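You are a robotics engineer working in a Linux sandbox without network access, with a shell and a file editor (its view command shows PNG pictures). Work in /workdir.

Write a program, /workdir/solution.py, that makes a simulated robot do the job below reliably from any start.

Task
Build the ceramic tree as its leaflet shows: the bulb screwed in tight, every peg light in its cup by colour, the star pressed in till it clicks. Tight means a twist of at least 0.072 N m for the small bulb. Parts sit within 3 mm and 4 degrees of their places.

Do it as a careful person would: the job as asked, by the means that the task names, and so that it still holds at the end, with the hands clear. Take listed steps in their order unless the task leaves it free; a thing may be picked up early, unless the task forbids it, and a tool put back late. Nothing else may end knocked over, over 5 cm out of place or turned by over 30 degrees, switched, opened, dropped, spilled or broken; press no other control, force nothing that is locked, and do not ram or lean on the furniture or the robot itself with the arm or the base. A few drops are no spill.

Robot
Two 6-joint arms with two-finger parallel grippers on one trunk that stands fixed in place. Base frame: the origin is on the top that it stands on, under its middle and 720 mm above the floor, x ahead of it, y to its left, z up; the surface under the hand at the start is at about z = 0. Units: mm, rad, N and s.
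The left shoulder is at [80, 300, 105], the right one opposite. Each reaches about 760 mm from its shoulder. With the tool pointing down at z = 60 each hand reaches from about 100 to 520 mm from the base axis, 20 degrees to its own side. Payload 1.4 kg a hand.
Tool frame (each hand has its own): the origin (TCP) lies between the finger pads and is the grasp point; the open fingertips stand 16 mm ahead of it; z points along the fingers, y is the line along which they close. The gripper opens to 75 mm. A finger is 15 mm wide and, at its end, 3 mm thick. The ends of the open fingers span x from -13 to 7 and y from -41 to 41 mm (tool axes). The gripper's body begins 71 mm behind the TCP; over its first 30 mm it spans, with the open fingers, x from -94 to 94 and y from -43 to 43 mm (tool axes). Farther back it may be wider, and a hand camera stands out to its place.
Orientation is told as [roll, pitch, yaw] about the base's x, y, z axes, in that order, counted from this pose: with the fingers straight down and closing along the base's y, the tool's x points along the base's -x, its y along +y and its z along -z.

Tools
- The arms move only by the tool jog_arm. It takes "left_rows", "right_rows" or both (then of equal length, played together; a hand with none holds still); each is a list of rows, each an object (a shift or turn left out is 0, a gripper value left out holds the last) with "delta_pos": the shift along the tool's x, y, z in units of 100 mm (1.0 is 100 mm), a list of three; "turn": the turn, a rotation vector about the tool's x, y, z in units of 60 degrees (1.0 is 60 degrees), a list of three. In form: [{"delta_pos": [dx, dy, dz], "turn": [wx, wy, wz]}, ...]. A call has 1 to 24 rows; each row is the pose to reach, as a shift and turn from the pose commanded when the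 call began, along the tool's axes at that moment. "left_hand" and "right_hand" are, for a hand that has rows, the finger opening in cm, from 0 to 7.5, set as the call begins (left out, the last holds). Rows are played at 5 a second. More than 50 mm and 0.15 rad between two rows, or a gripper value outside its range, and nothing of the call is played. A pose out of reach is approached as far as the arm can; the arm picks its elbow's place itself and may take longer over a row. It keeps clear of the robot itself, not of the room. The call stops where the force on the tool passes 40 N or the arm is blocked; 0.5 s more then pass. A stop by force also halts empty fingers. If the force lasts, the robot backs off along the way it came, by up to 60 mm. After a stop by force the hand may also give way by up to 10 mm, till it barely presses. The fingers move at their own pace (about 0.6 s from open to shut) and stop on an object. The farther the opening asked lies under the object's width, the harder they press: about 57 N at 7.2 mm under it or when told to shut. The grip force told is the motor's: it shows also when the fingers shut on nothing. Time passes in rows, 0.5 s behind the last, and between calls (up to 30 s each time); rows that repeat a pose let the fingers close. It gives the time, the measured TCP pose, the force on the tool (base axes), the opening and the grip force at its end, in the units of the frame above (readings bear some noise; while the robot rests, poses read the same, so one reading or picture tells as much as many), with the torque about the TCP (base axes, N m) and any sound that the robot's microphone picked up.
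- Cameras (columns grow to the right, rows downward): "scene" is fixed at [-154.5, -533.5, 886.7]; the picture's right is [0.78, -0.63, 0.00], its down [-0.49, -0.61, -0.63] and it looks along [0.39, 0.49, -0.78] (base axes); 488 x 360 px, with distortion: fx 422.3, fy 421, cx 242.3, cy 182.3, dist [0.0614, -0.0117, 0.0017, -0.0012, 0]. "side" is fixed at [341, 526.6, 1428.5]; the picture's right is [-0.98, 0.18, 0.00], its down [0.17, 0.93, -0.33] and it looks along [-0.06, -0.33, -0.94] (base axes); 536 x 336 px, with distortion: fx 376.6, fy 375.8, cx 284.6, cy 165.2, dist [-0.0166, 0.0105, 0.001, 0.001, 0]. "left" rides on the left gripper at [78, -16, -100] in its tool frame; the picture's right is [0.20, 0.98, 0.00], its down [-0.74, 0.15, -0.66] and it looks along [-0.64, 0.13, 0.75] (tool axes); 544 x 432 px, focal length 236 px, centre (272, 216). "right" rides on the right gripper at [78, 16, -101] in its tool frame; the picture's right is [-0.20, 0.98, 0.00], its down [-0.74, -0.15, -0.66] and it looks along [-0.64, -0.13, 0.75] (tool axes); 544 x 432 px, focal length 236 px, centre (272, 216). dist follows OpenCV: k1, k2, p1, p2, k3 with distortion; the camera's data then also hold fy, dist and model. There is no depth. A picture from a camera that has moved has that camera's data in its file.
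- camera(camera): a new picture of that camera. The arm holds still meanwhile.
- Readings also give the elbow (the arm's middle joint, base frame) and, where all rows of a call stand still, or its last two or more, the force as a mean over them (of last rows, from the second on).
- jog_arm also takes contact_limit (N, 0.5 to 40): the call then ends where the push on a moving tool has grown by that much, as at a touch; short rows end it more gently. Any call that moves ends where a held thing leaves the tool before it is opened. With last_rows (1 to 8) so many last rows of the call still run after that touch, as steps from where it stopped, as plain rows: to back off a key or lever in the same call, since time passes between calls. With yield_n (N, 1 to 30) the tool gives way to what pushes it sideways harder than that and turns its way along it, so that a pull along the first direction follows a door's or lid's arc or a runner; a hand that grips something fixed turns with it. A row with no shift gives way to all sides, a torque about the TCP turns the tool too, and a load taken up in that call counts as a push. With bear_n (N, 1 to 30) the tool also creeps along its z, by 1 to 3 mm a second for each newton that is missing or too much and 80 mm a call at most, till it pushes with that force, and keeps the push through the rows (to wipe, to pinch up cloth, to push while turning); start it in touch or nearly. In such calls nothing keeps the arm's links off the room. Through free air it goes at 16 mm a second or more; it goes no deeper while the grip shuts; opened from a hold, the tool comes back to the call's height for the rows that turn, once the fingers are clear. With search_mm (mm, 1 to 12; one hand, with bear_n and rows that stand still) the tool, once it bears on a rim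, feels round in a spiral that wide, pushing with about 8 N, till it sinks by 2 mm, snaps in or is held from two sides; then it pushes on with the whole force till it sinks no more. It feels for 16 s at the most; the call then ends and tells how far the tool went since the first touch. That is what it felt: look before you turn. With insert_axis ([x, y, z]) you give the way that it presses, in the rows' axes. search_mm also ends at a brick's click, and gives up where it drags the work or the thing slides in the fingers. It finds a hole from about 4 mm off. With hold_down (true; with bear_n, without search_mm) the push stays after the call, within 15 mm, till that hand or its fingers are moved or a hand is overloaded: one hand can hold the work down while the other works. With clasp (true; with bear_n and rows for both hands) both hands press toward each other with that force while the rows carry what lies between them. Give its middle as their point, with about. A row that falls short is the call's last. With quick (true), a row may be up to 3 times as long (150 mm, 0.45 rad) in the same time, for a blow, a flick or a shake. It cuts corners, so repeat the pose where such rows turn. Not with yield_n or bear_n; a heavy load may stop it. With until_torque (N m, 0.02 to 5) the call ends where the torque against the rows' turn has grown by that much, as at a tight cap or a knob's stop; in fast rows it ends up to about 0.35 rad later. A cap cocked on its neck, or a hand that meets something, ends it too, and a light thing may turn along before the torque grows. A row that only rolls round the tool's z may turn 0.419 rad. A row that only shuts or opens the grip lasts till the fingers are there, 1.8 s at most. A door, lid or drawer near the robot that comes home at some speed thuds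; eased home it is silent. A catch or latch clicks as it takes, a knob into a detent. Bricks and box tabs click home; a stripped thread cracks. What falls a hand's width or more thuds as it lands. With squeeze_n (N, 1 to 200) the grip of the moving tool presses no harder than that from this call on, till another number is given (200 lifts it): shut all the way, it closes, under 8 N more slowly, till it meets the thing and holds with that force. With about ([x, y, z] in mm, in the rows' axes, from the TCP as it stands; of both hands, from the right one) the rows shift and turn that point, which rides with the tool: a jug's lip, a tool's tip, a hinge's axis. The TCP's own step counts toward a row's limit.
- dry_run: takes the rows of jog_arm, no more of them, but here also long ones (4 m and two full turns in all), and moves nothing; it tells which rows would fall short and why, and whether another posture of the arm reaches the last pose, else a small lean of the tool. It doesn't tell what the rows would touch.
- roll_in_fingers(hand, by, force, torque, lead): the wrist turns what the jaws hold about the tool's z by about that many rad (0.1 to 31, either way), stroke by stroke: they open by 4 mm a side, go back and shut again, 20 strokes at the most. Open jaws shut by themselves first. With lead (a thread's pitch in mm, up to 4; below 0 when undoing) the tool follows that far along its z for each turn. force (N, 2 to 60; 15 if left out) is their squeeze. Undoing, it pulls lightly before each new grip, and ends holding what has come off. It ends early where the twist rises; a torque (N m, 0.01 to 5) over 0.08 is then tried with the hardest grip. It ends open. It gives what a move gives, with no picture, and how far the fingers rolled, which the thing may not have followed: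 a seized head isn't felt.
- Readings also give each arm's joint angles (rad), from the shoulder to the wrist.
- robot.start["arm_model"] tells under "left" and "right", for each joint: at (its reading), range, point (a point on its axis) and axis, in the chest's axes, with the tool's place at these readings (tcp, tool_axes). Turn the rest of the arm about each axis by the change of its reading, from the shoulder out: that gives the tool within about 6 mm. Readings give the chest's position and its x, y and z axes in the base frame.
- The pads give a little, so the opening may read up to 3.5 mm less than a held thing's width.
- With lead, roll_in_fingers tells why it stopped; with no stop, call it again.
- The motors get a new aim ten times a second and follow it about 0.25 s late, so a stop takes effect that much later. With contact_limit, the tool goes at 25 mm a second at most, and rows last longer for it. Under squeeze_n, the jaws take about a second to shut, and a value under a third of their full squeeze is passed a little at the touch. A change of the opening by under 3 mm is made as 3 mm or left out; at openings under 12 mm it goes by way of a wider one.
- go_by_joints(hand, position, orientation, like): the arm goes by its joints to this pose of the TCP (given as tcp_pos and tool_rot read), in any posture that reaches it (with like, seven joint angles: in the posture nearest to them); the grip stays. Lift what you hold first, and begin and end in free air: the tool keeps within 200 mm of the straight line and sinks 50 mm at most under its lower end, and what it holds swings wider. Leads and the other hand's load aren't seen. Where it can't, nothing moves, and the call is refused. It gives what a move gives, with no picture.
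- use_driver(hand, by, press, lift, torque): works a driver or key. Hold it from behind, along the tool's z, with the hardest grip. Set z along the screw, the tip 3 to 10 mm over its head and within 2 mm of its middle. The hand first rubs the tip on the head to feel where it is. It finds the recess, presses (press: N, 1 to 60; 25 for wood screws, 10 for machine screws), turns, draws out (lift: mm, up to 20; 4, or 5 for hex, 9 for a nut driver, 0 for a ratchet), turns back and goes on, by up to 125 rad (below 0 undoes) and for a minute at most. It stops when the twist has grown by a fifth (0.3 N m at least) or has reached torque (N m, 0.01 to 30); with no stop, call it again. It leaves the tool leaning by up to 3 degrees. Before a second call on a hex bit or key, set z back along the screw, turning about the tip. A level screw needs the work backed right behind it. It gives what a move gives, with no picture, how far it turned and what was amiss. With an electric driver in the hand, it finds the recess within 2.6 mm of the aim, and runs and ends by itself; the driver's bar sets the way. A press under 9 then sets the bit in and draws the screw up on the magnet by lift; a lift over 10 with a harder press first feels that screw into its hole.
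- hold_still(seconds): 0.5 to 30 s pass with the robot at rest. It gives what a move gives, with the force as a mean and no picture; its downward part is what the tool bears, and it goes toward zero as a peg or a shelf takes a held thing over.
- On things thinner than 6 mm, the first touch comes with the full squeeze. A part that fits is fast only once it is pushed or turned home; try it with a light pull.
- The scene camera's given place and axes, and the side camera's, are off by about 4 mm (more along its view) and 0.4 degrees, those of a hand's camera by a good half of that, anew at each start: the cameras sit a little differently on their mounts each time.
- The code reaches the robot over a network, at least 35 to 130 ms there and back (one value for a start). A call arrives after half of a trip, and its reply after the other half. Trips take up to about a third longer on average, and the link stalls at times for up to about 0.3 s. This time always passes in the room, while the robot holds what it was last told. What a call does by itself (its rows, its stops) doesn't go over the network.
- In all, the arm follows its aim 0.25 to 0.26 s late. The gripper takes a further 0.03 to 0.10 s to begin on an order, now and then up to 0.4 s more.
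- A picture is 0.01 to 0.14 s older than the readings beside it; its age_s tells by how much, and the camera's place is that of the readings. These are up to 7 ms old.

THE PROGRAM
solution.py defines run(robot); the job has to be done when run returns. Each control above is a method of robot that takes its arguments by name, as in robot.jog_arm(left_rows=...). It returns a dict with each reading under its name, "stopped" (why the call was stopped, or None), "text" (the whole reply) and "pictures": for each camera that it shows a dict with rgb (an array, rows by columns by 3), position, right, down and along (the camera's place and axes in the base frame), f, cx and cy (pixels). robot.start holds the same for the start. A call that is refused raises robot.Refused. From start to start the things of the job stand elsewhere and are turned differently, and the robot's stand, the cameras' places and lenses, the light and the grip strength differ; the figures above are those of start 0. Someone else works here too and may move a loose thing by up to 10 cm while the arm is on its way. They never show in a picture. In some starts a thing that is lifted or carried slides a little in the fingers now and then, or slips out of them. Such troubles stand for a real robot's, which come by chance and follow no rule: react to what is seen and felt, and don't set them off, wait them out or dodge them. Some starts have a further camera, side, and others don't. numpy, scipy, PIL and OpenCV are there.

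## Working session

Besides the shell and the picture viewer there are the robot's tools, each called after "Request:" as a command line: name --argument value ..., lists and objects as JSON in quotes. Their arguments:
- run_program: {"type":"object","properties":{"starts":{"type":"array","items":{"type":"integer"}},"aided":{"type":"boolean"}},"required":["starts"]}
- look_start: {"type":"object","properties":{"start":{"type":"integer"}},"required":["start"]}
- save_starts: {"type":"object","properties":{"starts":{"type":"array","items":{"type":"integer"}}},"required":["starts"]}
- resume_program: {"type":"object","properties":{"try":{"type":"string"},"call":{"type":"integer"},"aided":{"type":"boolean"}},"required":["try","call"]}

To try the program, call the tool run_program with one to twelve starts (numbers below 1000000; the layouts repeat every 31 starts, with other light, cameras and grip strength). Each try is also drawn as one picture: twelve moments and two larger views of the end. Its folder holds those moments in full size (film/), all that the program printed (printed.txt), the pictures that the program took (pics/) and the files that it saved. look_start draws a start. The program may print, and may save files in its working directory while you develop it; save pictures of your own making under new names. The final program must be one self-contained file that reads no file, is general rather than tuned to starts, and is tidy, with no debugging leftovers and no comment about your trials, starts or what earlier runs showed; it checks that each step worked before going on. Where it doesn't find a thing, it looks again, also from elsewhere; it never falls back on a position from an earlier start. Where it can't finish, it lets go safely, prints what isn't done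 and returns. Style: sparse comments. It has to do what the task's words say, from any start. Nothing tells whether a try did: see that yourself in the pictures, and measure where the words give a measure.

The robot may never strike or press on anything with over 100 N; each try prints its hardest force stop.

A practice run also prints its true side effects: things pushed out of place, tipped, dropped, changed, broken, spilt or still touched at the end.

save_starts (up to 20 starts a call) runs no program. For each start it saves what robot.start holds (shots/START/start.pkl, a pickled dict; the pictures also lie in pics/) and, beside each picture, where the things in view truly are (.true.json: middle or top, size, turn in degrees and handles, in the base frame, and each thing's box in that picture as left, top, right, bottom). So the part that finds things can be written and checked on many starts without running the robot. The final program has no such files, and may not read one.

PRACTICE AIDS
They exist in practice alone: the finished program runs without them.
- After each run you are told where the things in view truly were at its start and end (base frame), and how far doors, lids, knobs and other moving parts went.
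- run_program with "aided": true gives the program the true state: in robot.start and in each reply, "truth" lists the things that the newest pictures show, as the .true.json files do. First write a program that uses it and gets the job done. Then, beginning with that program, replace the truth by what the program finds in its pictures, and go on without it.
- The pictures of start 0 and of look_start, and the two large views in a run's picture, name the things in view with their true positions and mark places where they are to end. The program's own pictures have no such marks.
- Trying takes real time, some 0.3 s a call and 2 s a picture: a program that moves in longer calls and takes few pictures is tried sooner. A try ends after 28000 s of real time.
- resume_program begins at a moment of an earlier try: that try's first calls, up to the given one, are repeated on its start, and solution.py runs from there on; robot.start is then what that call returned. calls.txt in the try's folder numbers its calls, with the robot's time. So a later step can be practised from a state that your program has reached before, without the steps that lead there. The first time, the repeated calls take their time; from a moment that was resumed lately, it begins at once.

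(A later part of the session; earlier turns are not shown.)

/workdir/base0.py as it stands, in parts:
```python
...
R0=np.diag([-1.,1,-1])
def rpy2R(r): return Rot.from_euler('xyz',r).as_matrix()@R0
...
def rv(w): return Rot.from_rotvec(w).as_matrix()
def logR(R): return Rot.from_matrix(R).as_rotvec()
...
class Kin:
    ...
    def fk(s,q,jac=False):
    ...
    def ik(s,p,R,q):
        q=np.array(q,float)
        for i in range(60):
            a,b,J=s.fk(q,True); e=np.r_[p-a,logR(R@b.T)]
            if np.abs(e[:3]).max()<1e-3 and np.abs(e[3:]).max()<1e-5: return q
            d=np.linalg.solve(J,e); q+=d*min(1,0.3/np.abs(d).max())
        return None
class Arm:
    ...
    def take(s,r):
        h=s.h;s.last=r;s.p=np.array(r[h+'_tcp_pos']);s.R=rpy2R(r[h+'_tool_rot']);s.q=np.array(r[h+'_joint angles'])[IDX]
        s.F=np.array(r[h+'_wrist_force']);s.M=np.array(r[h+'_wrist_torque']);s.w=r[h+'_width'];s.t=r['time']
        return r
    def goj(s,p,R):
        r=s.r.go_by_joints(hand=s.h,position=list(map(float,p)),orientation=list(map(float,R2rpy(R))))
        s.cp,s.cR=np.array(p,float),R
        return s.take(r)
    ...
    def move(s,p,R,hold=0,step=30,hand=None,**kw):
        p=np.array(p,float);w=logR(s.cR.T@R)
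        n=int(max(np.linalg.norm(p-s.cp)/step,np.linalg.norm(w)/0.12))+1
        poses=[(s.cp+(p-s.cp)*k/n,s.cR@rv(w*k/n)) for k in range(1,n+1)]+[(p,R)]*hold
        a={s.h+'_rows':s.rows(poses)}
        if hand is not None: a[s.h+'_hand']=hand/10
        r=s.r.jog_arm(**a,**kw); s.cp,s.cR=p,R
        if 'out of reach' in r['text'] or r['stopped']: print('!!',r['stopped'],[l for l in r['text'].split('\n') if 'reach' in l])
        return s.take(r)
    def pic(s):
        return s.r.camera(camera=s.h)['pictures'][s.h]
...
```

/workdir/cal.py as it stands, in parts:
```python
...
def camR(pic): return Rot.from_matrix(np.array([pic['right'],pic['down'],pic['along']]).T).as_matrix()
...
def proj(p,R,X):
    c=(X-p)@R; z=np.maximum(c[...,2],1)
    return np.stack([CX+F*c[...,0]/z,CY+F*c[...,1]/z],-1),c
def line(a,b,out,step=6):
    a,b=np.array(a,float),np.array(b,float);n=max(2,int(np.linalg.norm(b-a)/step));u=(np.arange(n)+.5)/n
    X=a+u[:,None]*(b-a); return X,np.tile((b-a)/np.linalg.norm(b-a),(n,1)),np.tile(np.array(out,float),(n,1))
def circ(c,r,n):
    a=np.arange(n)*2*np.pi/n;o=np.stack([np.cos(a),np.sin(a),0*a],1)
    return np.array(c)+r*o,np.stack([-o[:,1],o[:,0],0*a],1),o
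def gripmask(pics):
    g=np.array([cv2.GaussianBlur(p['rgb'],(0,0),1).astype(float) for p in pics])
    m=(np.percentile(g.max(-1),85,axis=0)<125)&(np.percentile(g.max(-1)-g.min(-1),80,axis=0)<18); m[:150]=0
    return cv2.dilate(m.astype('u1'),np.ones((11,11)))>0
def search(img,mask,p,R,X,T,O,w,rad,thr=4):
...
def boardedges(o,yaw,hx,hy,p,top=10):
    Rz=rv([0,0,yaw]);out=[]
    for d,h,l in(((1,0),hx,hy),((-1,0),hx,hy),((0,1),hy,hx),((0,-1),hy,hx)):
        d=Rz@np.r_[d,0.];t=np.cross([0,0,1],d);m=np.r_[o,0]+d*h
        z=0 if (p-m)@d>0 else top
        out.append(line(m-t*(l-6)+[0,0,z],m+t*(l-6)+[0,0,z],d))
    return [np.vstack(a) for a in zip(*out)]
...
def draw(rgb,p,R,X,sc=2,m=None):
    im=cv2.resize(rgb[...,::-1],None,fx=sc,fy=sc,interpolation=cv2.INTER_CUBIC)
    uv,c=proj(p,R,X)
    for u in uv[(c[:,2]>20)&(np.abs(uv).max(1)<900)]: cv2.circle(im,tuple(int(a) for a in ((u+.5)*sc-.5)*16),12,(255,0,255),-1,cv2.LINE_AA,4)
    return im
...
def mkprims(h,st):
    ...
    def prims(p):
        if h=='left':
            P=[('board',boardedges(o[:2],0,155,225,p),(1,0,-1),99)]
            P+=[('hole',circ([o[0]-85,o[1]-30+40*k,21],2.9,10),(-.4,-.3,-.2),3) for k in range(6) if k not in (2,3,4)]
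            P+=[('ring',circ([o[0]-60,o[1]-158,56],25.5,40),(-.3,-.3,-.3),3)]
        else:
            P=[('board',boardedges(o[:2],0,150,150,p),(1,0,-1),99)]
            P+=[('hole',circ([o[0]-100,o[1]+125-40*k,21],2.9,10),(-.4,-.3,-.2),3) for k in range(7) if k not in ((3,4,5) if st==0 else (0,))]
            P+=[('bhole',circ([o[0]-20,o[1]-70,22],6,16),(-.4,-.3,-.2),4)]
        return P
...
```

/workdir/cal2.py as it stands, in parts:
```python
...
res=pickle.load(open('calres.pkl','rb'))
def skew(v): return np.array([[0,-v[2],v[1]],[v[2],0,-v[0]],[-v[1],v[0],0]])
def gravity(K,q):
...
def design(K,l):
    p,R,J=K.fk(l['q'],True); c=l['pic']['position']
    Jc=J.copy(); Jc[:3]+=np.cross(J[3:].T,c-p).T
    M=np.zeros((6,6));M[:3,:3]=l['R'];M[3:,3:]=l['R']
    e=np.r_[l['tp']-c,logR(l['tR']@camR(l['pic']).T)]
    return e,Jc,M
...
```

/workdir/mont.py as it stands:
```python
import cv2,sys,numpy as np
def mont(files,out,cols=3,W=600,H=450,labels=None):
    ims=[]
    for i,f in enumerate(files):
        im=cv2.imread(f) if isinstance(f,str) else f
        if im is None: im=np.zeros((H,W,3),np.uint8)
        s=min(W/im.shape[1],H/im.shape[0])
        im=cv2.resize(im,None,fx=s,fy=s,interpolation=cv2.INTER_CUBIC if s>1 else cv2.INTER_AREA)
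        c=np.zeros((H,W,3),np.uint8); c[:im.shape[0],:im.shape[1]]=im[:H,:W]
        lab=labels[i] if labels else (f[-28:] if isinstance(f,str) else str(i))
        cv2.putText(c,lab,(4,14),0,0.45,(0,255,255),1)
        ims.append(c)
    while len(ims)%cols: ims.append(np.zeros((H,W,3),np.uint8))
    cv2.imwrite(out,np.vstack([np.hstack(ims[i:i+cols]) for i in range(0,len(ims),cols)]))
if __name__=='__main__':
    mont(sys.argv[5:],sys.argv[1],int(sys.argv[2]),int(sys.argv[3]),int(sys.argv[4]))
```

```bash
cd /workdir; sed -i 's/z=0 if (p-m)@d>0 else top/z=2.3 if (p-m)@d>0 else top/; s/k,21\],2.9,10)/k,21.5],3.15,10)/g; s/o\[1\]-70,22\],6,16/o[1]-70,25],6.1,16/' cal.py; python3 cal.py >/dev/null; cat > cal4.py <<'E'
from cal2 import *
import itertools
def axes(K,q):
    Rr=np.eye(3);t=np.zeros(3);P=[];Rs=[]
    for j in range(6):
        P.append(Rr@K.P[j]+t); r=rv(K.A[j]*(q[j]-K.q0[j])); t=t+Rr@(K.P[j]-r@K.P[j]); Rr=Rr@r;Rs.append(Rr)
    return np.array(P),Rs
def terms(K,l):
    e,Jc,M=design(K,l); q=l['q']; tau=gravity(K,q); d=np.clip((l['qc']-q)/0.01,-1,1); c=l['pic']['position']
    P,Rs=axes(K,q)
    B=np.eye(6);B[:3,3:]=-skew(c-P[0])
    ln=np.zeros((6,2)); 
    for k in(0,1): v=P[k+2]-P[k+1]; ln[:3,k]=v/np.linalg.norm(v)
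    T=dict(off=(Jc,[.04]*6),mount=(M,[2]*3+[.005]*3),sag=(Jc*tau,[1e-6,.01,.01,.05,.05,.05]),back=(Jc*d,[.01]*6),
      base=(B,[10]*3+[.02]*3),gain=(Jc*(q-K.q0),[.05]*6),len=(ln,[10]*2),
      h1=(np.hstack([Jc*np.sin(q),Jc*np.cos(q)]),[.03]*12),h2=(np.hstack([Jc*np.sin(2*q),Jc*np.cos(2*q)]),[.02]*12),
      sgn=(Jc*np.tanh(tau/.1),[.02]*6),fr=(Jc*(l['qc']-q),[.5]*6))
    return e,T,Jc
def solve(L,TT,use):
    rows=[]
    for l,(e,T,Jc) in zip(L,TT):
        C=np.linalg.inv(l['H'])*.5+np.diag([.2**2]*3+[.0007**2]*3)
        rows.append((np.hstack([T[u][0] for u in use]),e,np.linalg.inv(C)))
    sg=np.concatenate([TT[0][1][u][1] for u in use]); w=np.ones(len(rows))
    for it in range(15):
        H=np.diag(np.array(sg)**-2.);b=0
        for (A,e,W),ww in zip(rows,w): H=H+ww*A.T@W@A;b=b+ww*A.T@W@e
        x=np.linalg.solve(H,b); r=np.array([e-A@x for A,e,_ in rows]); chi=np.array([a@W@a for a,(_,_,W) in zip(r,rows)])
        w=1/(1+chi/max(12,np.median(chi)))
    return x,r,chi
if __name__=='__main__':
 for (st,h),L in res.items():
    K=Kin(pickle.load(open(f'runs/006_start{st}/log.pkl','rb'))['start'],h)
    TT=[terms(K,l) for l in L]; use=['off','mount']; print('==',st,h)
    for step in range(4):
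        sc={u:np.median(solve(L,TT,use+[u])[2]) for u in TT[0][1] if u not in use}
        print('  ',{k:round(float(v),1) for k,v in sc.items()}); use.append(min(sc,key=sc.get))
    x,r,chi=solve(L,TT,use);i=0
    for u in use:
        n=len(TT[0][1][u][1]);print('     ',u,(x[i:i+n]*np.where(np.array(TT[0][1][u][1])<1,1e3,1)).round(1));i+=n
E
python3 cal4.py
```

```text
== 0 left
   {'sag': 109.1, 'back': 72.5, 'base': 14.1, 'gain': 79.0, 'len': 107.5, 'h1': 86.5, 'h2': 84.3, 'sgn': 111.2, 'fr': 74.1}
   {'sag': 13.0, 'back': 8.9, 'gain': 13.0, 'len': 14.4, 'h1': 12.2, 'h2': 11.3, 'sgn': 15.2, 'fr': 9.6}
   {'sag': 7.9, 'gain': 7.5, 'len': 9.2, 'h1': 7.8, 'h2': 8.3, 'sgn': 9.5, 'fr': 9.1}
   {'sag': 6.3, 'len': 7.0, 'h1': 7.5, 'h2': 7.8, 'sgn': 6.7, 'fr': 7.4}
      off [ -2.1  31.2 -10.4  27.9 -16.5 -10. ]
      mount [ 0.1  0.4  0.7 -1.2 -2.4  0. ]
      base [  5.7   1.9  -2.3  -0.4 -17.4   0.5]
      back [-3.3 -1.1 -0.6 -0.8 -1.  -1.3]
      gain [-0.5 22.1  1.3 -1.1 -4.3  0.2]
      sag [ 0.  -2.1  1.2  4.   2.8  5.3]
== 0 right
   {'sag': 28.8, 'back': 20.5, 'base': 19.8, 'gain': 27.6, 'len': 34.4, 'h1': 23.3, 'h2': 21.6, 'sgn': 27.9, 'fr': 20.1}
   {'sag': 10.1, 'back': 6.0, 'gain': 8.8, 'len': 18.0, 'h1': 8.5, 'h2': 7.7, 'sgn': 16.9, 'fr': 5.9}
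   {'sag': 4.2, 'back': 5.4, 'gain': 4.3, 'len': 5.8, 'h1': 4.3, 'h2': 4.6, 'sgn': 5.4}
   {'back': 4.1, 'gain': 4.0, 'len': 4.2, 'h1': 3.8, 'h2': 3.9, 'sgn': 3.8}
      off [ 9.8 -1.5  0.8 14.  33.1 51.8]
      mount [ 3.6 -1.8 -2.8 -3.9 -0.8  2.6]
      base [ 3.7 -0.  -2.5  3.5 -9.9  2.4]
      fr [-379.7  -29.9  -12.4  -52.2 -111.8  -99.3]
      sag [ 0.   0.7  0.   4.7 10.3  2.7]
      sgn [ 0.  -0.4  0.2  0.3 -0.8 -0.1]
== 26 left
   {'sag': 337.8, 'back': 416.0, 'base': 117.0, 'gain': 357.9, 'len': 345.7, 'h1': 382.8, 'h2': 375.5, 'sgn': 421.6, 'fr': 395.7}
   {'sag': 116.3, 'back': 109.5, 'gain': 96.2, 'len': 102.9, 'h1': 98.2, 'h2': 102.2, 'sgn': 118.3, 'fr': 114.2}
   {'sag': 116.7, 'back': 105.2, 'len': 97.4, 'h1': 101.9, 'h2': 103.4, 'sgn': 101.0, 'fr': 107.3}
   {'sag': 111.9, 'back': 103.1, 'h1': 99.4, 'h2': 99.9, 'sgn': 95.9, 'fr': 102.5}
      off [ 7.4  3.6 -1.1 43.3 23.5 15.2]
      mount [-0.9 -2.2 -4.2 -1.7  4.4  2. ]
      base [ 11.8   0.6  -4.6  -4.5 -14.7  -1.8]
      gain [-3.1 -0.7  1.5  3.5  6.1 -2.6]
      len [-2.  -1.4]
      sgn [ 0.   3.4 -0.3  2.3  1.6 -2.2]
== 26 right
   {'sag': 297.7, 'back': 384.0, 'base': 25.1, 'gain': 303.0, 'len': 291.9, 'h1': 237.6, 'h2': 259.0, 'sgn': 432.5, 'fr': 381.6}
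   {'sag': 16.5, 'back': 9.6, 'gain': 17.9, 'len': 27.7, 'h1': 17.4, 'h2': 17.6, 'sgn': 19.4, 'fr': 10.6}
   {'sag': 3.9, 'gain': 5.2, 'len': 8.7, 'h1': 5.5, 'h2': 5.4, 'sgn': 8.0, 'fr': 8.3}
   {'gain': 3.7, 'len': 3.9, 'h1': 3.6, 'h2': 3.4, 'sgn': 3.7, 'fr': 3.6}
      off [10.1  8.7  2.7 53.7 49.9 17.7]
      mount [ 2.9 -0.3 -1.3  0.3  2.7  1. ]
      base [ 18.    2.9  -2.4  -2.5 -20.    2.5]
      back [-3.6 -0.5  0.1 -0.7 -1.1 -1.2]
      sag [ 0.  -0.4  1.4  7.2  9.5  3. ]
      h2 [-0.3  5.7  0.   2.9  0.9  0.2  1.1  2.1 -0.5 -3.9  0.4  0.1]
== 5 left
   {'sag': 51.9, 'back': 54.9, 'base': 33.4, 'gain': 62.0, 'len': 58.0, 'h1': 63.6, 'h2': 56.5, 'sgn': 60.8, 'fr': 55.8}
   {'sag': 27.5, 'back': 11.7, 'gain': 20.9, 'len': 32.6, 'h1': 22.5, 'h2': 21.5, 'sgn': 24.7, 'fr': 14.0}
   {'sag': 15.9, 'gain': 13.1, 'len': 11.9, 'h1': 13.2, 'h2': 15.1, 'sgn': 14.2, 'fr': 11.8}
   {'sag': 15.4, 'gain': 11.8, 'len': 12.3, 'h1': 14.0, 'h2': 11.7, 'sgn': 15.9}
      off [  6.1  -3.7  -7.6 -11.6  24.5  58.3]
      mount [-2.5 -1.  -1.4 -0.2 -2.4 -0.3]
      base [ -2.    1.2  -3.9  -0.4 -12.9  -1.5]
      back [-6.8 -0.3  2.5  1.3 -3.  -2.4]
      fr [ 277.5  -54.5 -218.  -246.3  117.4   56.1]
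      h2 [-0.2 -1.3  2.4 15.5  3.2 -0.1 -0.5  9.1  2.9 -8.5  0.2 -0.4]
```

```bash
cd /workdir; cat > geo1.py <<'E'
from cal4 import *
from mont import mont
for (st,h),L in res.items():
    K=Kin(pickle.load(open(f'runs/006_start{st}/log.pkl','rb'))['start'],h)
    TT=[terms(K,l) for l in L]; x,r,chi=solve(L,TT,['off','mount','base','back','sag'])
    print(st,h,'fk',np.std([K.fk(l['q'])[0]-l['p'] for l in L],0),np.mean([K.fk(l['q'])[0]-l['p'] for l in L],0),np.std([logR(K.fk(l['q'])[1]@l['R'].T) for l in L],0)*1e3)
    l=L[0];print('  mount',l['R'].T@(l['pic']['position']-l['p']),(l['R'].T@camR(l['pic'])).ravel())
    for l,a,c in zip(L,r,chi):
        l['chi']=c; l['good']=c<25 and np.linalg.inv(l['H']).diagonal()[:3].sum()<3
        l['mp']=l['tp']-a[:3]; l['mR']=rv(-a[3:])@l['tR']
pickle.dump(res,open('calres2.pkl','wb'))
def top(l,c,yaw,z,half,n=600):
    u=(np.arange(n)+.5)/n*2*half-half; A,B=np.meshgrid(u,-u); X=np.stack([A,B,0*A],-1)@rv([0,0,np.radians(yaw)]).T+[c[0],c[1],z]
    uv,_=proj(l['mp'],l['mR'],X); return cv2.remap(l['pic']['rgb'][...,::-1],uv.astype('f4'),None,cv2.INTER_CUBIC)
def best(L,c,r,k=0):
    s=[]
    for l in L:
        uv,cc=proj(l['mp'],l['mR'],circ([*c,15],r,12)[0])
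        if (cc[:,2]>0).all() and (uv>0).all() and (uv[:,0]<544).all() and (uv[:,1]<215).all(): s.append((np.linalg.norm(l['mp'][:2]-c)+.3*l['mp'][2],len(s),l))
    return sorted(s)[k][2]
ims=[top(best(res[5,'left'],(446,421),70),(446,421),-1,13,110),top(best(res[26,'right'],(396,-277),72),(396,-277),173,13,85),top(best(res[26,'left'],(370,53),47),(370,53),84,13,60)]
mont(ims,'v/a.png',3,600,600)
E
python3 geo1.py
```

```text
0 left fk [0.194 0.229 0.247] [ 0.06  -0.034  0.086] [0.76  1.218 0.837]
  mount [ 77.778 -15.987 -99.929] [ 0.202 -0.737 -0.645  0.979  0.152  0.132  0.001 -0.658  0.753]
0 right fk [0.203 0.208 0.248] [0.079 0.033 0.151] [0.916 1.226 0.863]
  mount [  78.562   15.053 -101.011] [-0.204 -0.738 -0.643  0.979 -0.154 -0.134  0.    -0.657  0.754]
26 left fk [0.22  0.239 0.235] [-0.115  0.133  0.075] [0.967 1.034 0.986]
  mount [  77.778  -16.781 -100.415] [ 0.203 -0.739 -0.642  0.979  0.153  0.133  0.    -0.656  0.755]
26 right fk [0.198 0.226 0.208] [-0.112  0.08   0.084] [0.955 1.117 0.967]
  mount [  78.53    16.129 -101.119] [-0.203 -0.739 -0.643  0.979 -0.154 -0.132 -0.001 -0.656  0.755]
5 left fk [0.202 0.245 0.327] [0.192 0.128 0.   ] [1.114 1.287 1.054]
  mount [ 77.651 -16.14  -99.959] [ 0.203 -0.739 -0.643  0.979  0.153  0.133 -0.    -0.656  0.755]
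```

View /workdir/v/a.png

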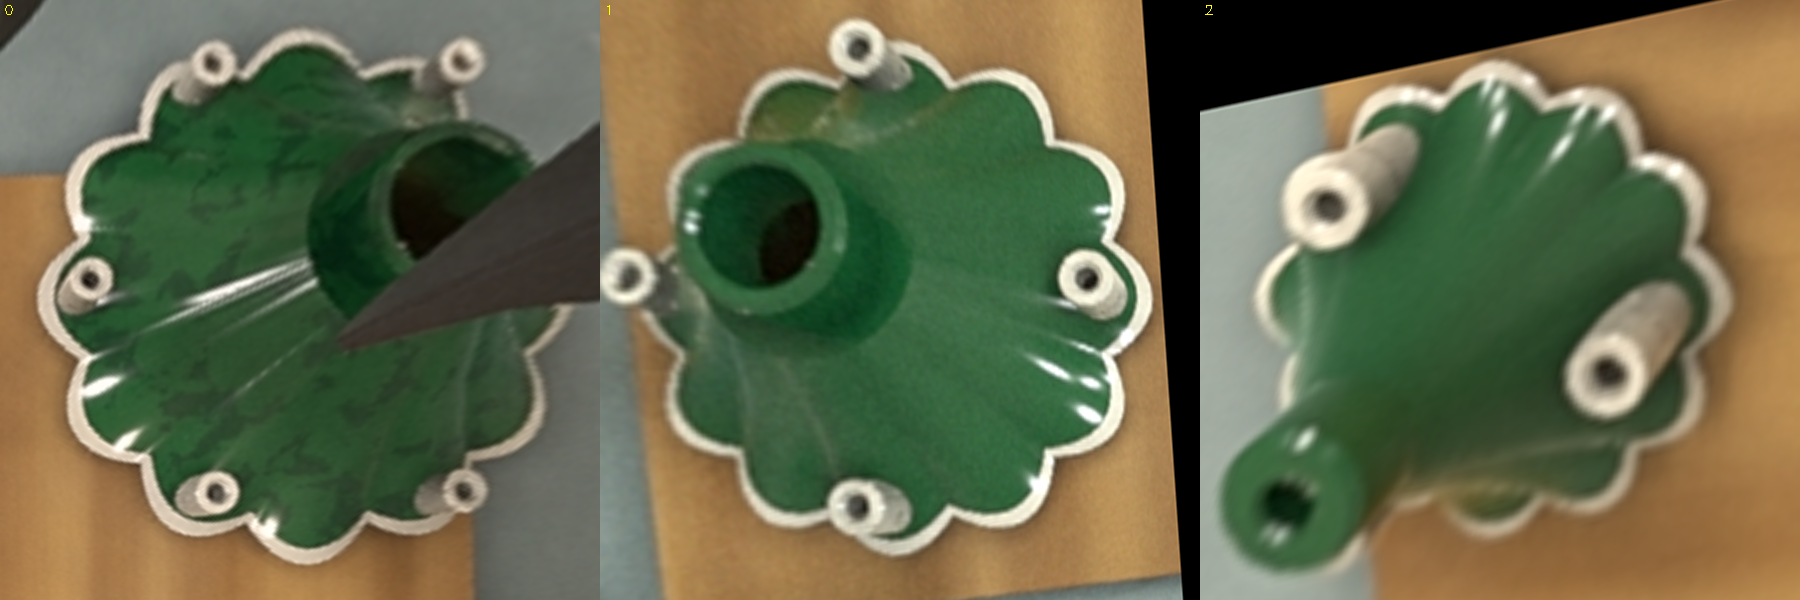

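```bash
cd /workdir; cat > geo2.py <<'E'
from cal import *
from scipy.optimize import least_squares
from mont import mont
res=pickle.load(open('calres2.pkl','rb'))
masks={k:gripmask([l['pic'] for l in L]) for k,L in res.items()}
U=np.array([0,.3,.55,.75,.9,1])
def model(s,N,Rr):
    # s: rg(6) zg(6) ro(6) zo(6) Rc Zc rout rhole rneck zneck
    out={}
    u=np.array([.1,.3,.5,.7,.87]);u=np.r_[-u[::-1],u]
    for nm,o in(('g',0),('o',12)):
        def cur(u):
            a=(np.arange(12)[:,None]*30+u*15).ravel()*np.pi/180; uu=np.abs(np.tile(u,12))
            r=np.interp(uu,U,s[o:o+6]);z=np.interp(uu,U,s[o+6:o+12]); return np.stack([r*np.cos(a),r*np.sin(a),z],1)
        X=cur(u);T=cur(u+.05)-cur(u-.05);T/=np.linalg.norm(T,axis=1)[:,None]
        out[nm]=(X,T,np.cross(T,[0,0,1]))
    cs=[[s[24]*np.cos(a),s[24]*np.sin(a),s[25]] for a in np.arange(N)*2*np.pi/N]
    out['co']=[np.vstack(a) for a in zip(*[circ(c,s[26],16) for c in cs])]
    out['ch']=[np.vstack(a) for a in zip(*[circ(c,s[27],10) for c in cs])]
    out['n']=circ([0,0,s[29]],s[28],24)
    return out
def occl(X,cam,prof):
    d=cam-X;d/=np.linalg.norm(d,axis=1)[:,None]
    P=X[:,None]+d[:,None]*np.arange(6,130,4)[None,:,None]
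    return (P[...,2]<np.interp(np.hypot(P[...,0],P[...,1]),*prof,right=-9)).any(1)
sets={'large':(6,97,66,[((0,'left'),409,387,-96),((26,'left'),384,405,162),((5,'left'),446,421,-1)],(82,22,17),([0,21,22,28,86],[66,66,52,52,4])),
 'medium':(4,72,62,[((26,'right'),396,-277,173)],(58,24,11),([0,17,18,23,64],[62,62,50,50,4])),
 'small':(3,47,66,[((0,'left'),464,106,131),((26,'left'),370,53,84)],(34,30,4.5),([0,10,12,42],[66,66,50,4]))}
ims=[];OUT={}
for name,(N,Rr,H,inst,(Rc,Zc,rn),prof) in sets.items():
    sh=np.array([0,.1,.33,.58,.82,1])*Rr*.11
    s=np.r_[Rr*.955-sh,[4.]*6,Rr-sh,[2.]*6,Rc,Zc,7,2.8,rn,H]; s0=s.copy()
    x=np.r_[s,np.array([[a[1],a[2],np.radians(a[3]),10] for a in inst]).ravel()];x0=x.copy()
    sg=np.r_[[5.]*30,np.tile([2,2,.03,.3],len(inst))]
    for rad in(5,3,3,2,2,1.5):
        M=model(x,N,Rr);obs=[]
        for k,a in enumerate(inst):
            px,py,ya,pz=x[30+4*k:34+4*k];Ro=rv([0,0,ya]);o=np.array([px,py,pz])
            for l in res[a[0]]:
                if np.linalg.norm(l['mp']-o)>330: continue
                cp,cR=Ro.T@(l['mp']-o),Ro.T@l['mR'];img=l['pic']['rgb'].astype('f4')
                for nm,w in(('g',(-.5,0,-.5)),('o',(.3,0,.7)),('co',(.4,0,.6)),('ch',(-.3,-.3,-.3)),('n',(0,-1,0))):
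                    X,T,O=M[nm];ok,m,n=search(img,masks[a[0]],cp,cR,X,T,O,w,rad,thr=12 if nm!='n' else 3)
                    if nm!='n': ok&=~occl(X,cp,prof)
                    d=cp-X;d/=np.linalg.norm(d,axis=1)[:,None]
                    if nm=='co': ok&=(O*d).sum(1)<0.05
                    if nm in('ch','n'): ok&=(O*d).sum(1)>-0.1
                    ok&=d[:,2]>.45
                    if ok.any(): obs.append((k,l,nm,ok,m[ok],n[ok]))
        def f(x):
            M=model(x,N,Rr);r=[]
            for k,l,nm,ok,m,n in obs:
                px,py,ya,pz=x[30+4*k:34+4*k];c,s_=np.cos(ya),np.sin(ya)
                X=M[nm][0][ok]@np.array([[c,s_,0],[-s_,c,0],[0,0,1]])+[px,py,pz]
                r.append(((proj(l['mp'],l['mR'],X)[0]-m)*n).sum(1))
            return np.r_[np.concatenate(r),(x-x0)/sg*.3]
        x=least_squares(f,x,loss='cauchy',f_scale=max(.4,rad/4),max_nfev=8).x
    r=f(x);print(name,np.median(np.abs(r)).round(2),len(r));print(x[:24].reshape(4,6).round(1));print(x[24:30].round(2),(x-x0)[30:].round(2))
    OUT[name]=x
    k,l=min([(o[0],o[1]) for o in obs if o[2]=='g' and o[3].sum()>45],key=lambda o:np.linalg.norm(o[1]['mp'][:2]-x[30+4*o[0]:32+4*o[0]])*-.2+o[1]['mp'][2])
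    px,py,ya,pz=x[30+4*k:34+4*k];X=np.vstack([a[0] for a in model(x,N,Rr).values()])@rv([0,0,ya]).T+[px,py,pz]
    im=draw(l['pic']['rgb'],l['mp'],l['mR'],X,4);uv=proj(l['mp'],l['mR'],X)[0]*4;a=np.maximum(uv.min(0)-20,0).astype(int);b=(uv.max(0)+20).astype(int)
    ims.append(im[a[1]:b[1],a[0]:b[0]][::-1,::-1])
mont(ims,'v/a.png',3,640,560)
E
time python3 geo2.py
```

```text
large 0.3 8241
[[92.1 90.3 87.7 84.6 82.2 82. ]
 [ 5.7  5.6  5.6  5.6  5.7  4. ]
 [97.9 96.2 93.3 90.  87.3 86.3]
 [ 4.5  4.5  4.4  4.6  4.6  2. ]]
[83.88 21.91  7.1   3.36 19.36 66.37] [ 0.3   0.04  0.    0.09  0.32  0.06 -0.01 -0.03  0.41 -0.18  0.01  0.02]
medium 0.2 5132
[[68.3 67.1 65.2 62.9 61.1 60.8]
 [ 5.7  5.6  5.6  5.5  5.6  4. ]
 [72.6 71.3 69.2 66.7 64.7 64.1]
 [ 4.4  4.4  4.5  4.5  4.5  2. ]]
[58.64 24.7   7.05  3.35 13.11 62.18] [ 0.32  0.16 -0.    0.07]
small 0.26 1954
[[43.9 43.1 41.9 40.5 39.6 39.7]
 [ 5.9  5.8  5.7  5.7  5.8  4. ]
 [47.4 46.6 45.3 43.7 42.3 41.8]
 [ 4.5  4.5  4.6  4.6  4.4  2. ]]
[33.6  30.88  6.92  3.58  4.07 66.17] [ 0.67 -0.12 -0.    0.02 -0.22 -0.93 -0.01  0.06]
real	0m24.353s
user	0m29.275s
sys	0m0.834s
```

View /workdir/v/a.png

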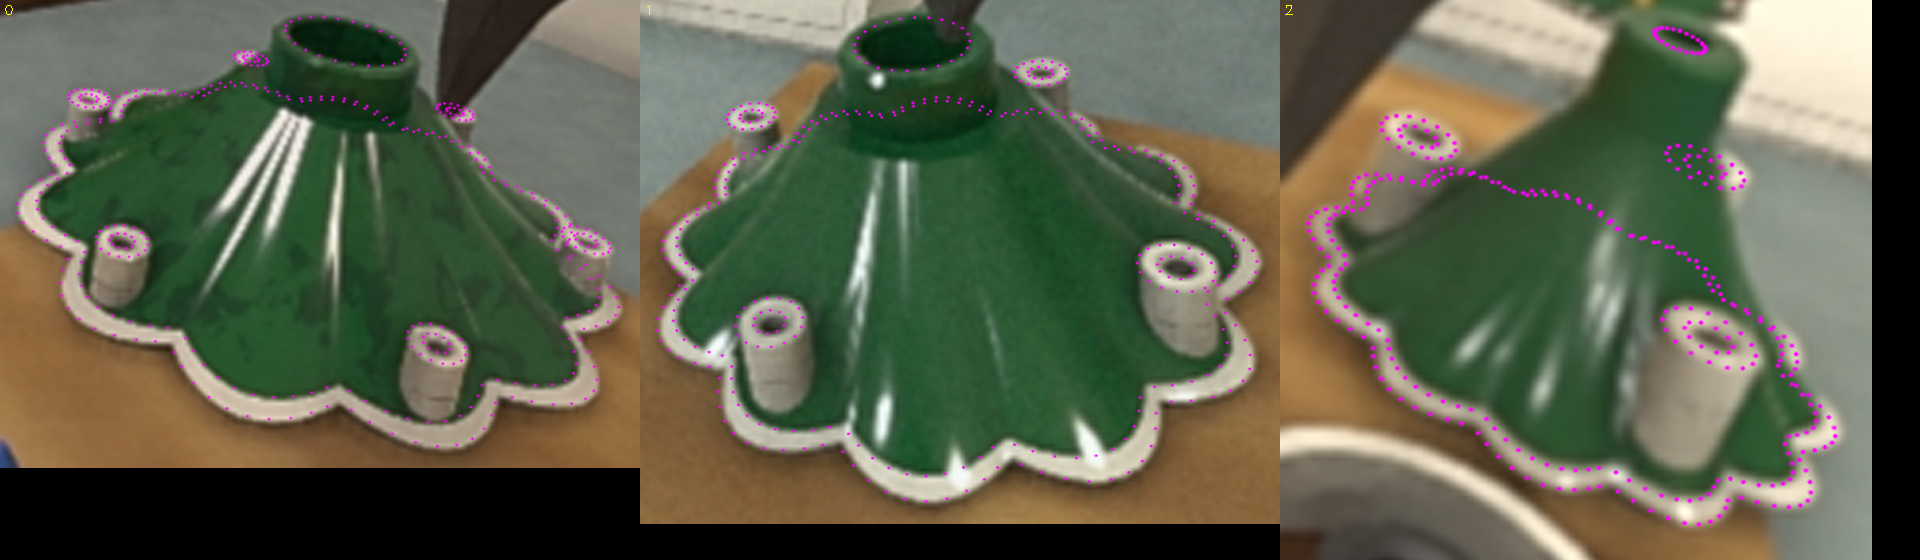

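```bash
cd /workdir; cat > e4.py <<'E'
def run(robot):
    L=Arm(robot,'left');A=Arm(robot,'right');log=[]
    def shot(tag):
        r=robot.hold_still(seconds=1);L.take(r);A.take(r);pic=A.pic()
        log.append(dict(tag=tag,h='right',q=A.q,qc=A.k.ik(A.cp,A.cR,A.q),p=A.p,R=A.R,pic=pic,w=L.w,o=dict(q=L.q,qc=L.k.ik(L.cp,L.cR,L.q),p=L.p,R=L.R)))
    L.goj([360,290,150],rpy2R([0,0,0])); L.move([380,120,130],rpy2R([0,0,-.52]))
    A.goj([340,-250,200],rpy2R([0,-.6,0.3]))
    az=np.radians(60)
    def aim(tz,dist,dz=0):
        R=rv([0,0,az])@rv([0,-1.3,0])@R0
        cam=np.array([380,120,tz])-dist*np.array([np.cos(az),np.sin(az),0])+[0,0,dz]
        A.move(cam-R@[78,16,-101],R,hold=3)
    aim(190,250)
    for yaw in(-.52,1.05,-2.09):
        L.move([380,120,130],rpy2R([0,0,yaw]),hold=3,hand=75); aim(190,250);shot(f'{yaw} open')
        L.move([380,120,130],rpy2R([0,0,yaw]),hold=5,hand=20);shot(f'{yaw} 20')
        aim(125,190);shot(f'{yaw} close'); aim(190,250)
    for w in(75,50,30,16,12,5,0):
        L.move(L.cp,L.cR,hold=5,hand=w); log.append(dict(tag='self',w=L.w,pic=L.pic(),p=L.p,R=L.R))
    pickle.dump(dict(log=log,start=robot.start),open('log.pkl','wb'))
E
cat base0.py e4.py > solution.py
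```

```text
(no output)
```

Request:
run_program --starts '[0]' --aided true

```text
start 0: the program crashed; ended at 37 s after 27 calls; force stops 0; side effects: none; picture: runs/007_start0/film.png
truly, at the start (base frame, mm): large tree tier middle [409.0, 387.0, 43.0], turned -96.0 degrees; red peg light middle [240.0, 503.0, 6.0], turned 170.0 degrees; yellow peg light middle [321.0, -270.0, 27.0], turned -5.0 degrees; red peg light middle [270.0, 295.0, 29.0], turned -90.0 degrees; yellow peg light middle [275.0, -375.0, 29.0], turned -90.0 degrees; red peg light middle [308.0, 171.0, 27.0], turned 123.0 degrees; yellow peg light middle [332.0, -480.0, 27.0], turned 79.0 degrees; medium tree tier middle [431.0, -263.0, 41.0], turned 169.0 degrees; blue peg light middle [270.0, 375.0, 29.0], turned -90.0 degrees; blue peg light middle [216.0, 258.0, 27.0], turned 78.0 degrees; blue peg light middle [275.0, -335.0, 29.0], turned -90.0 degrees; small tree tier middle [464.0, 106.0, 43.0], turned 131.0 degrees; orange peg light middle [270.0, 335.0, 29.0], turned -90.0 degrees; orange peg light middle [314.0, -320.0, 27.0], turned -72.0 degrees; orange peg light middle [275.0, -415.0, 29.0], turned -90.0 degrees; small bulb middle [393.0, -416.0, 21.0], turned 31.0 degrees
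truly, at the end (base frame, mm): large tree tier middle [409.0, 387.0, 43.0], turned -96.0 degrees; red peg light middle [240.0, 503.0, 6.0], turned 170.0 degrees; yellow peg light middle [321.0, -270.0, 27.0], turned -5.0 degrees; red peg light middle [270.0, 295.0, 29.0], turned -90.0 degrees; yellow peg light middle [275.0, -375.0, 29.0], turned -90.0 degrees; red peg light middle [308.0, 171.0, 27.0], turned 123.0 degrees; yellow peg light middle [332.0, -480.0, 27.0], turned 79.0 degrees; medium tree tier middle [402.0, -310.0, 41.0], turned 169.0 degrees; blue peg light middle [270.0, 375.0, 29.0], turned -90.0 degrees; blue peg light middle [257.0, -204.0, 27.0], turned 100.0 degrees; blue peg light middle [216.0, 258.0, 27.0], turned 78.0 degrees; blue peg light middle [275.0, -335.0, 29.0], turned -90.0 degrees; small tree tier middle [464.0, 106.0, 43.0], turned 131.0 degrees; orange peg light middle [270.0, 335.0, 29.0], turned -90.0 degrees; orange peg light middle [314.0, -320.0, 27.0], turned -72.0 degrees; orange peg light middle [275.0, -415.0, 29.0], turned -90.0 degrees
Traceback (most recent call last):
  File "solution.py", line 71, in run
    L.move([380,120,130],rpy2R([0,0,yaw]),hold=3,hand=75); aim(190,250);shot(f'{yaw} open')
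    ~~~~~~^^^^^^^^^^^^^^^^^^^^^^^^^^^^^^^^^^^^^^^^^^^^^^^
  File "solution.py", line 51, in move
    r=s.r.jog_arm(**a,**kw); s.cp,s.cR=p,R
Refused: the rows must be a list of 1 to 24 entries
```

```bash
cd /workdir; python3 - <<'E'
s=open('base0.py').read()
s=s.replace("""        a={s.h+'_rows':s.rows(poses)}
        if hand is not None: a[s.h+'_hand']=hand/10
        r=s.r.jog_arm(**a,**kw); s.cp,s.cR=p,R
""","""        for i in range(0,len(poses),24):
            a={s.h+'_rows':s.rows(poses[i:i+24])}
            if hand is not None: a[s.h+'_hand']=hand/10
            r=s.r.jog_arm(**a,**kw); s.cp,s.cR=poses[i:i+24][-1]
""")
open('base0.py','w').write(s)
s=open('e4.py').read()
s=s.replace("for yaw in(-.52,1.05,-2.09):","for yaw in(1.05,-.52,-2.09):")
open('e4.py','w').write(s)
E
cat base0.py e4.py > solution.py
```

```text
(no output)
```

Request:
run_program --starts '[0]' --aided true

```text
start 0: the program ran to its end; ended at 70 s after 51 calls; force stops 0; side effects: none; picture: runs/008_start0/film.png
truly, at the start (base frame, mm): large tree tier middle [409.0, 387.0, 43.0], turned -96.0 degrees; red peg light middle [240.0, 503.0, 6.0], turned 170.0 degrees; yellow peg light middle [321.0, -270.0, 27.0], turned -5.0 degrees; red peg light middle [270.0, 295.0, 29.0], turned -90.0 degrees; yellow peg light middle [275.0, -375.0, 29.0], turned -90.0 degrees; red peg light middle [308.0, 171.0, 27.0], turned 123.0 degrees; yellow peg light middle [332.0, -480.0, 27.0], turned 79.0 degrees; medium tree tier middle [431.0, -263.0, 41.0], turned 169.0 degrees; blue peg light middle [270.0, 375.0, 29.0], turned -90.0 degrees; blue peg light middle [216.0, 258.0, 27.0], turned 78.0 degrees; blue peg light middle [275.0, -335.0, 29.0], turned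 -90.0 degrees; small tree tier middle [464.0, 106.0, 43.0], turned 131.0 degrees; orange peg light middle [270.0, 335.0, 29.0], turned -90.0 degrees; orange peg light middle [314.0, -320.0, 27.0], turned -72.0 degrees; orange peg light middle [275.0, -415.0, 29.0], turned -90.0 degrees; small bulb middle [393.0, -416.0, 21.0], turned 31.0 degrees
truly, at the end (base frame, mm): large tree tier middle [409.0, 387.0, 43.0], turned -96.0 degrees; red peg light middle [240.0, 503.0, 6.0], turned 170.0 degrees; yellow peg light middle [321.0, -270.0, 27.0], turned -5.0 degrees; red peg light middle [270.0, 295.0, 29.0], turned -90.0 degrees; yellow peg light middle [275.0, -375.0, 29.0], turned -90.0 degrees; red peg light middle [308.0, 171.0, 27.0], turned 123.0 degrees; yellow peg light middle [332.0, -480.0, 27.0], turned 79.0 degrees; medium tree tier middle [431.0, -263.0, 41.0], turned 169.0 degrees; blue peg light middle [270.0, 375.0, 29.0], turned -90.0 degrees; blue peg light middle [257.0, -204.0, 27.0], turned 100.0 degrees; blue peg light middle [216.0, 258.0, 27.0], turned 78.0 degrees; blue peg light middle [275.0, -335.0, 29.0], turned -90.0 degrees; small tree tier middle [464.0, 106.0, 43.0], turned 131.0 degrees; orange peg light middle [270.0, 335.0, 29.0], turned -90.0 degrees; orange peg light middle [314.0, -320.0, 27.0], turned -72.0 degrees; orange peg light middle [275.0, -415.0, 29.0], turned -90.0 degrees
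```

```bash
cd /workdir; cat > geo3.py <<'E'
from cal4 import *
from mont import mont
res=pickle.load(open('calres2.pkl','rb'))
D=pickle.load(open('runs/008_start0/log.pkl','rb'));use=['off','mount','base','back','sag']
Ks={h:Kin(D['start'],h) for h in('left','right')};xs={}
for h in Ks:
    L=res[0,h];xs[h]=solve(L,[terms(Ks[h],l) for l in L],use)[0]
def true(h,l,tool=False):
    l=dict(l)
    if tool: l['pic']=dict(position=l['p'],right=l['R'][:,0],down=l['R'][:,1],along=l['R'][:,2])
    l['tp']=l['pic']['position'];l['tR']=camR(l['pic']);x=xs[h].copy()
    if tool: x[6:12]=0
    e=np.hstack([terms(Ks[h],l)[1][u][0] for u in use])@x
    return l['tp']+e[:3],rv(e[3:])@l['tR']
def view(l,plane,off,lim,sc):
    cp,cR=true('right',l);tp,tR=true('left',l['o'],True)
    a=np.arange(lim[0],lim[1],1/sc);z=np.arange(lim[2],lim[3],1/sc);A,Z=np.meshgrid(a,z)
    X=np.stack([A,0*A+off,Z] if plane=='x' else [0*A+off,A,Z],-1)@tR.T+tp
    im=cv2.remap(l['pic']['rgb'][...,::-1],proj(cp,cR,X)[0].astype('f4'),None,cv2.INTER_CUBIC)
    im=(255*(im/255)**.55).astype('u1');st=20 if sc<5 else 10
    for g in range(-300,300,st):
        u=int((g-lim[0])*sc);v=int((g-lim[2])*sc);c=(0,0,255) if g==0 else (255,200,0)
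        cv2.line(im,(u,0),(u,2000),c,1);cv2.line(im,(0,v),(2000,v),c,1);cv2.putText(im,str(g),(u+1,im.shape[0]-3),0,.33,(0,255,255));cv2.putText(im,str(g),(0,v-2),0,.33,(0,255,255))
    print(l['tag'],l['w'],(tR.T@(cp-tp)).round());return im
G=D['log']
ims=[view(G[4],'x',0,(-130,130,-220,30),2.4),view(G[0],'y',0,(-130,130,-220,30),2.4),view(G[6],'y',0,(-130,130,-220,30),2.4),
 view(G[5],'x',-10,(-50,40,-60,25),7),view(G[2],'y',0,(-45,45,-60,25),7),view(G[8],'y',0,(-45,45,-60,25),7)]
mont(ims,'v/a.png',3,630,600)
E
python3 geo3.py
```

```text
-0.52 20 19.6 [   6. -256.  -42.]
1.05 open 75.1 [255.  -1. -60.]
-2.09 open 74.5 [-259.  -10.  -51.]
-0.52 close 19.6 [  -1. -199.   11.]
1.05 close 20.0 [193.  -6.   1.]
-2.09 close 20.0 [-234.   -4.  -33.]
```

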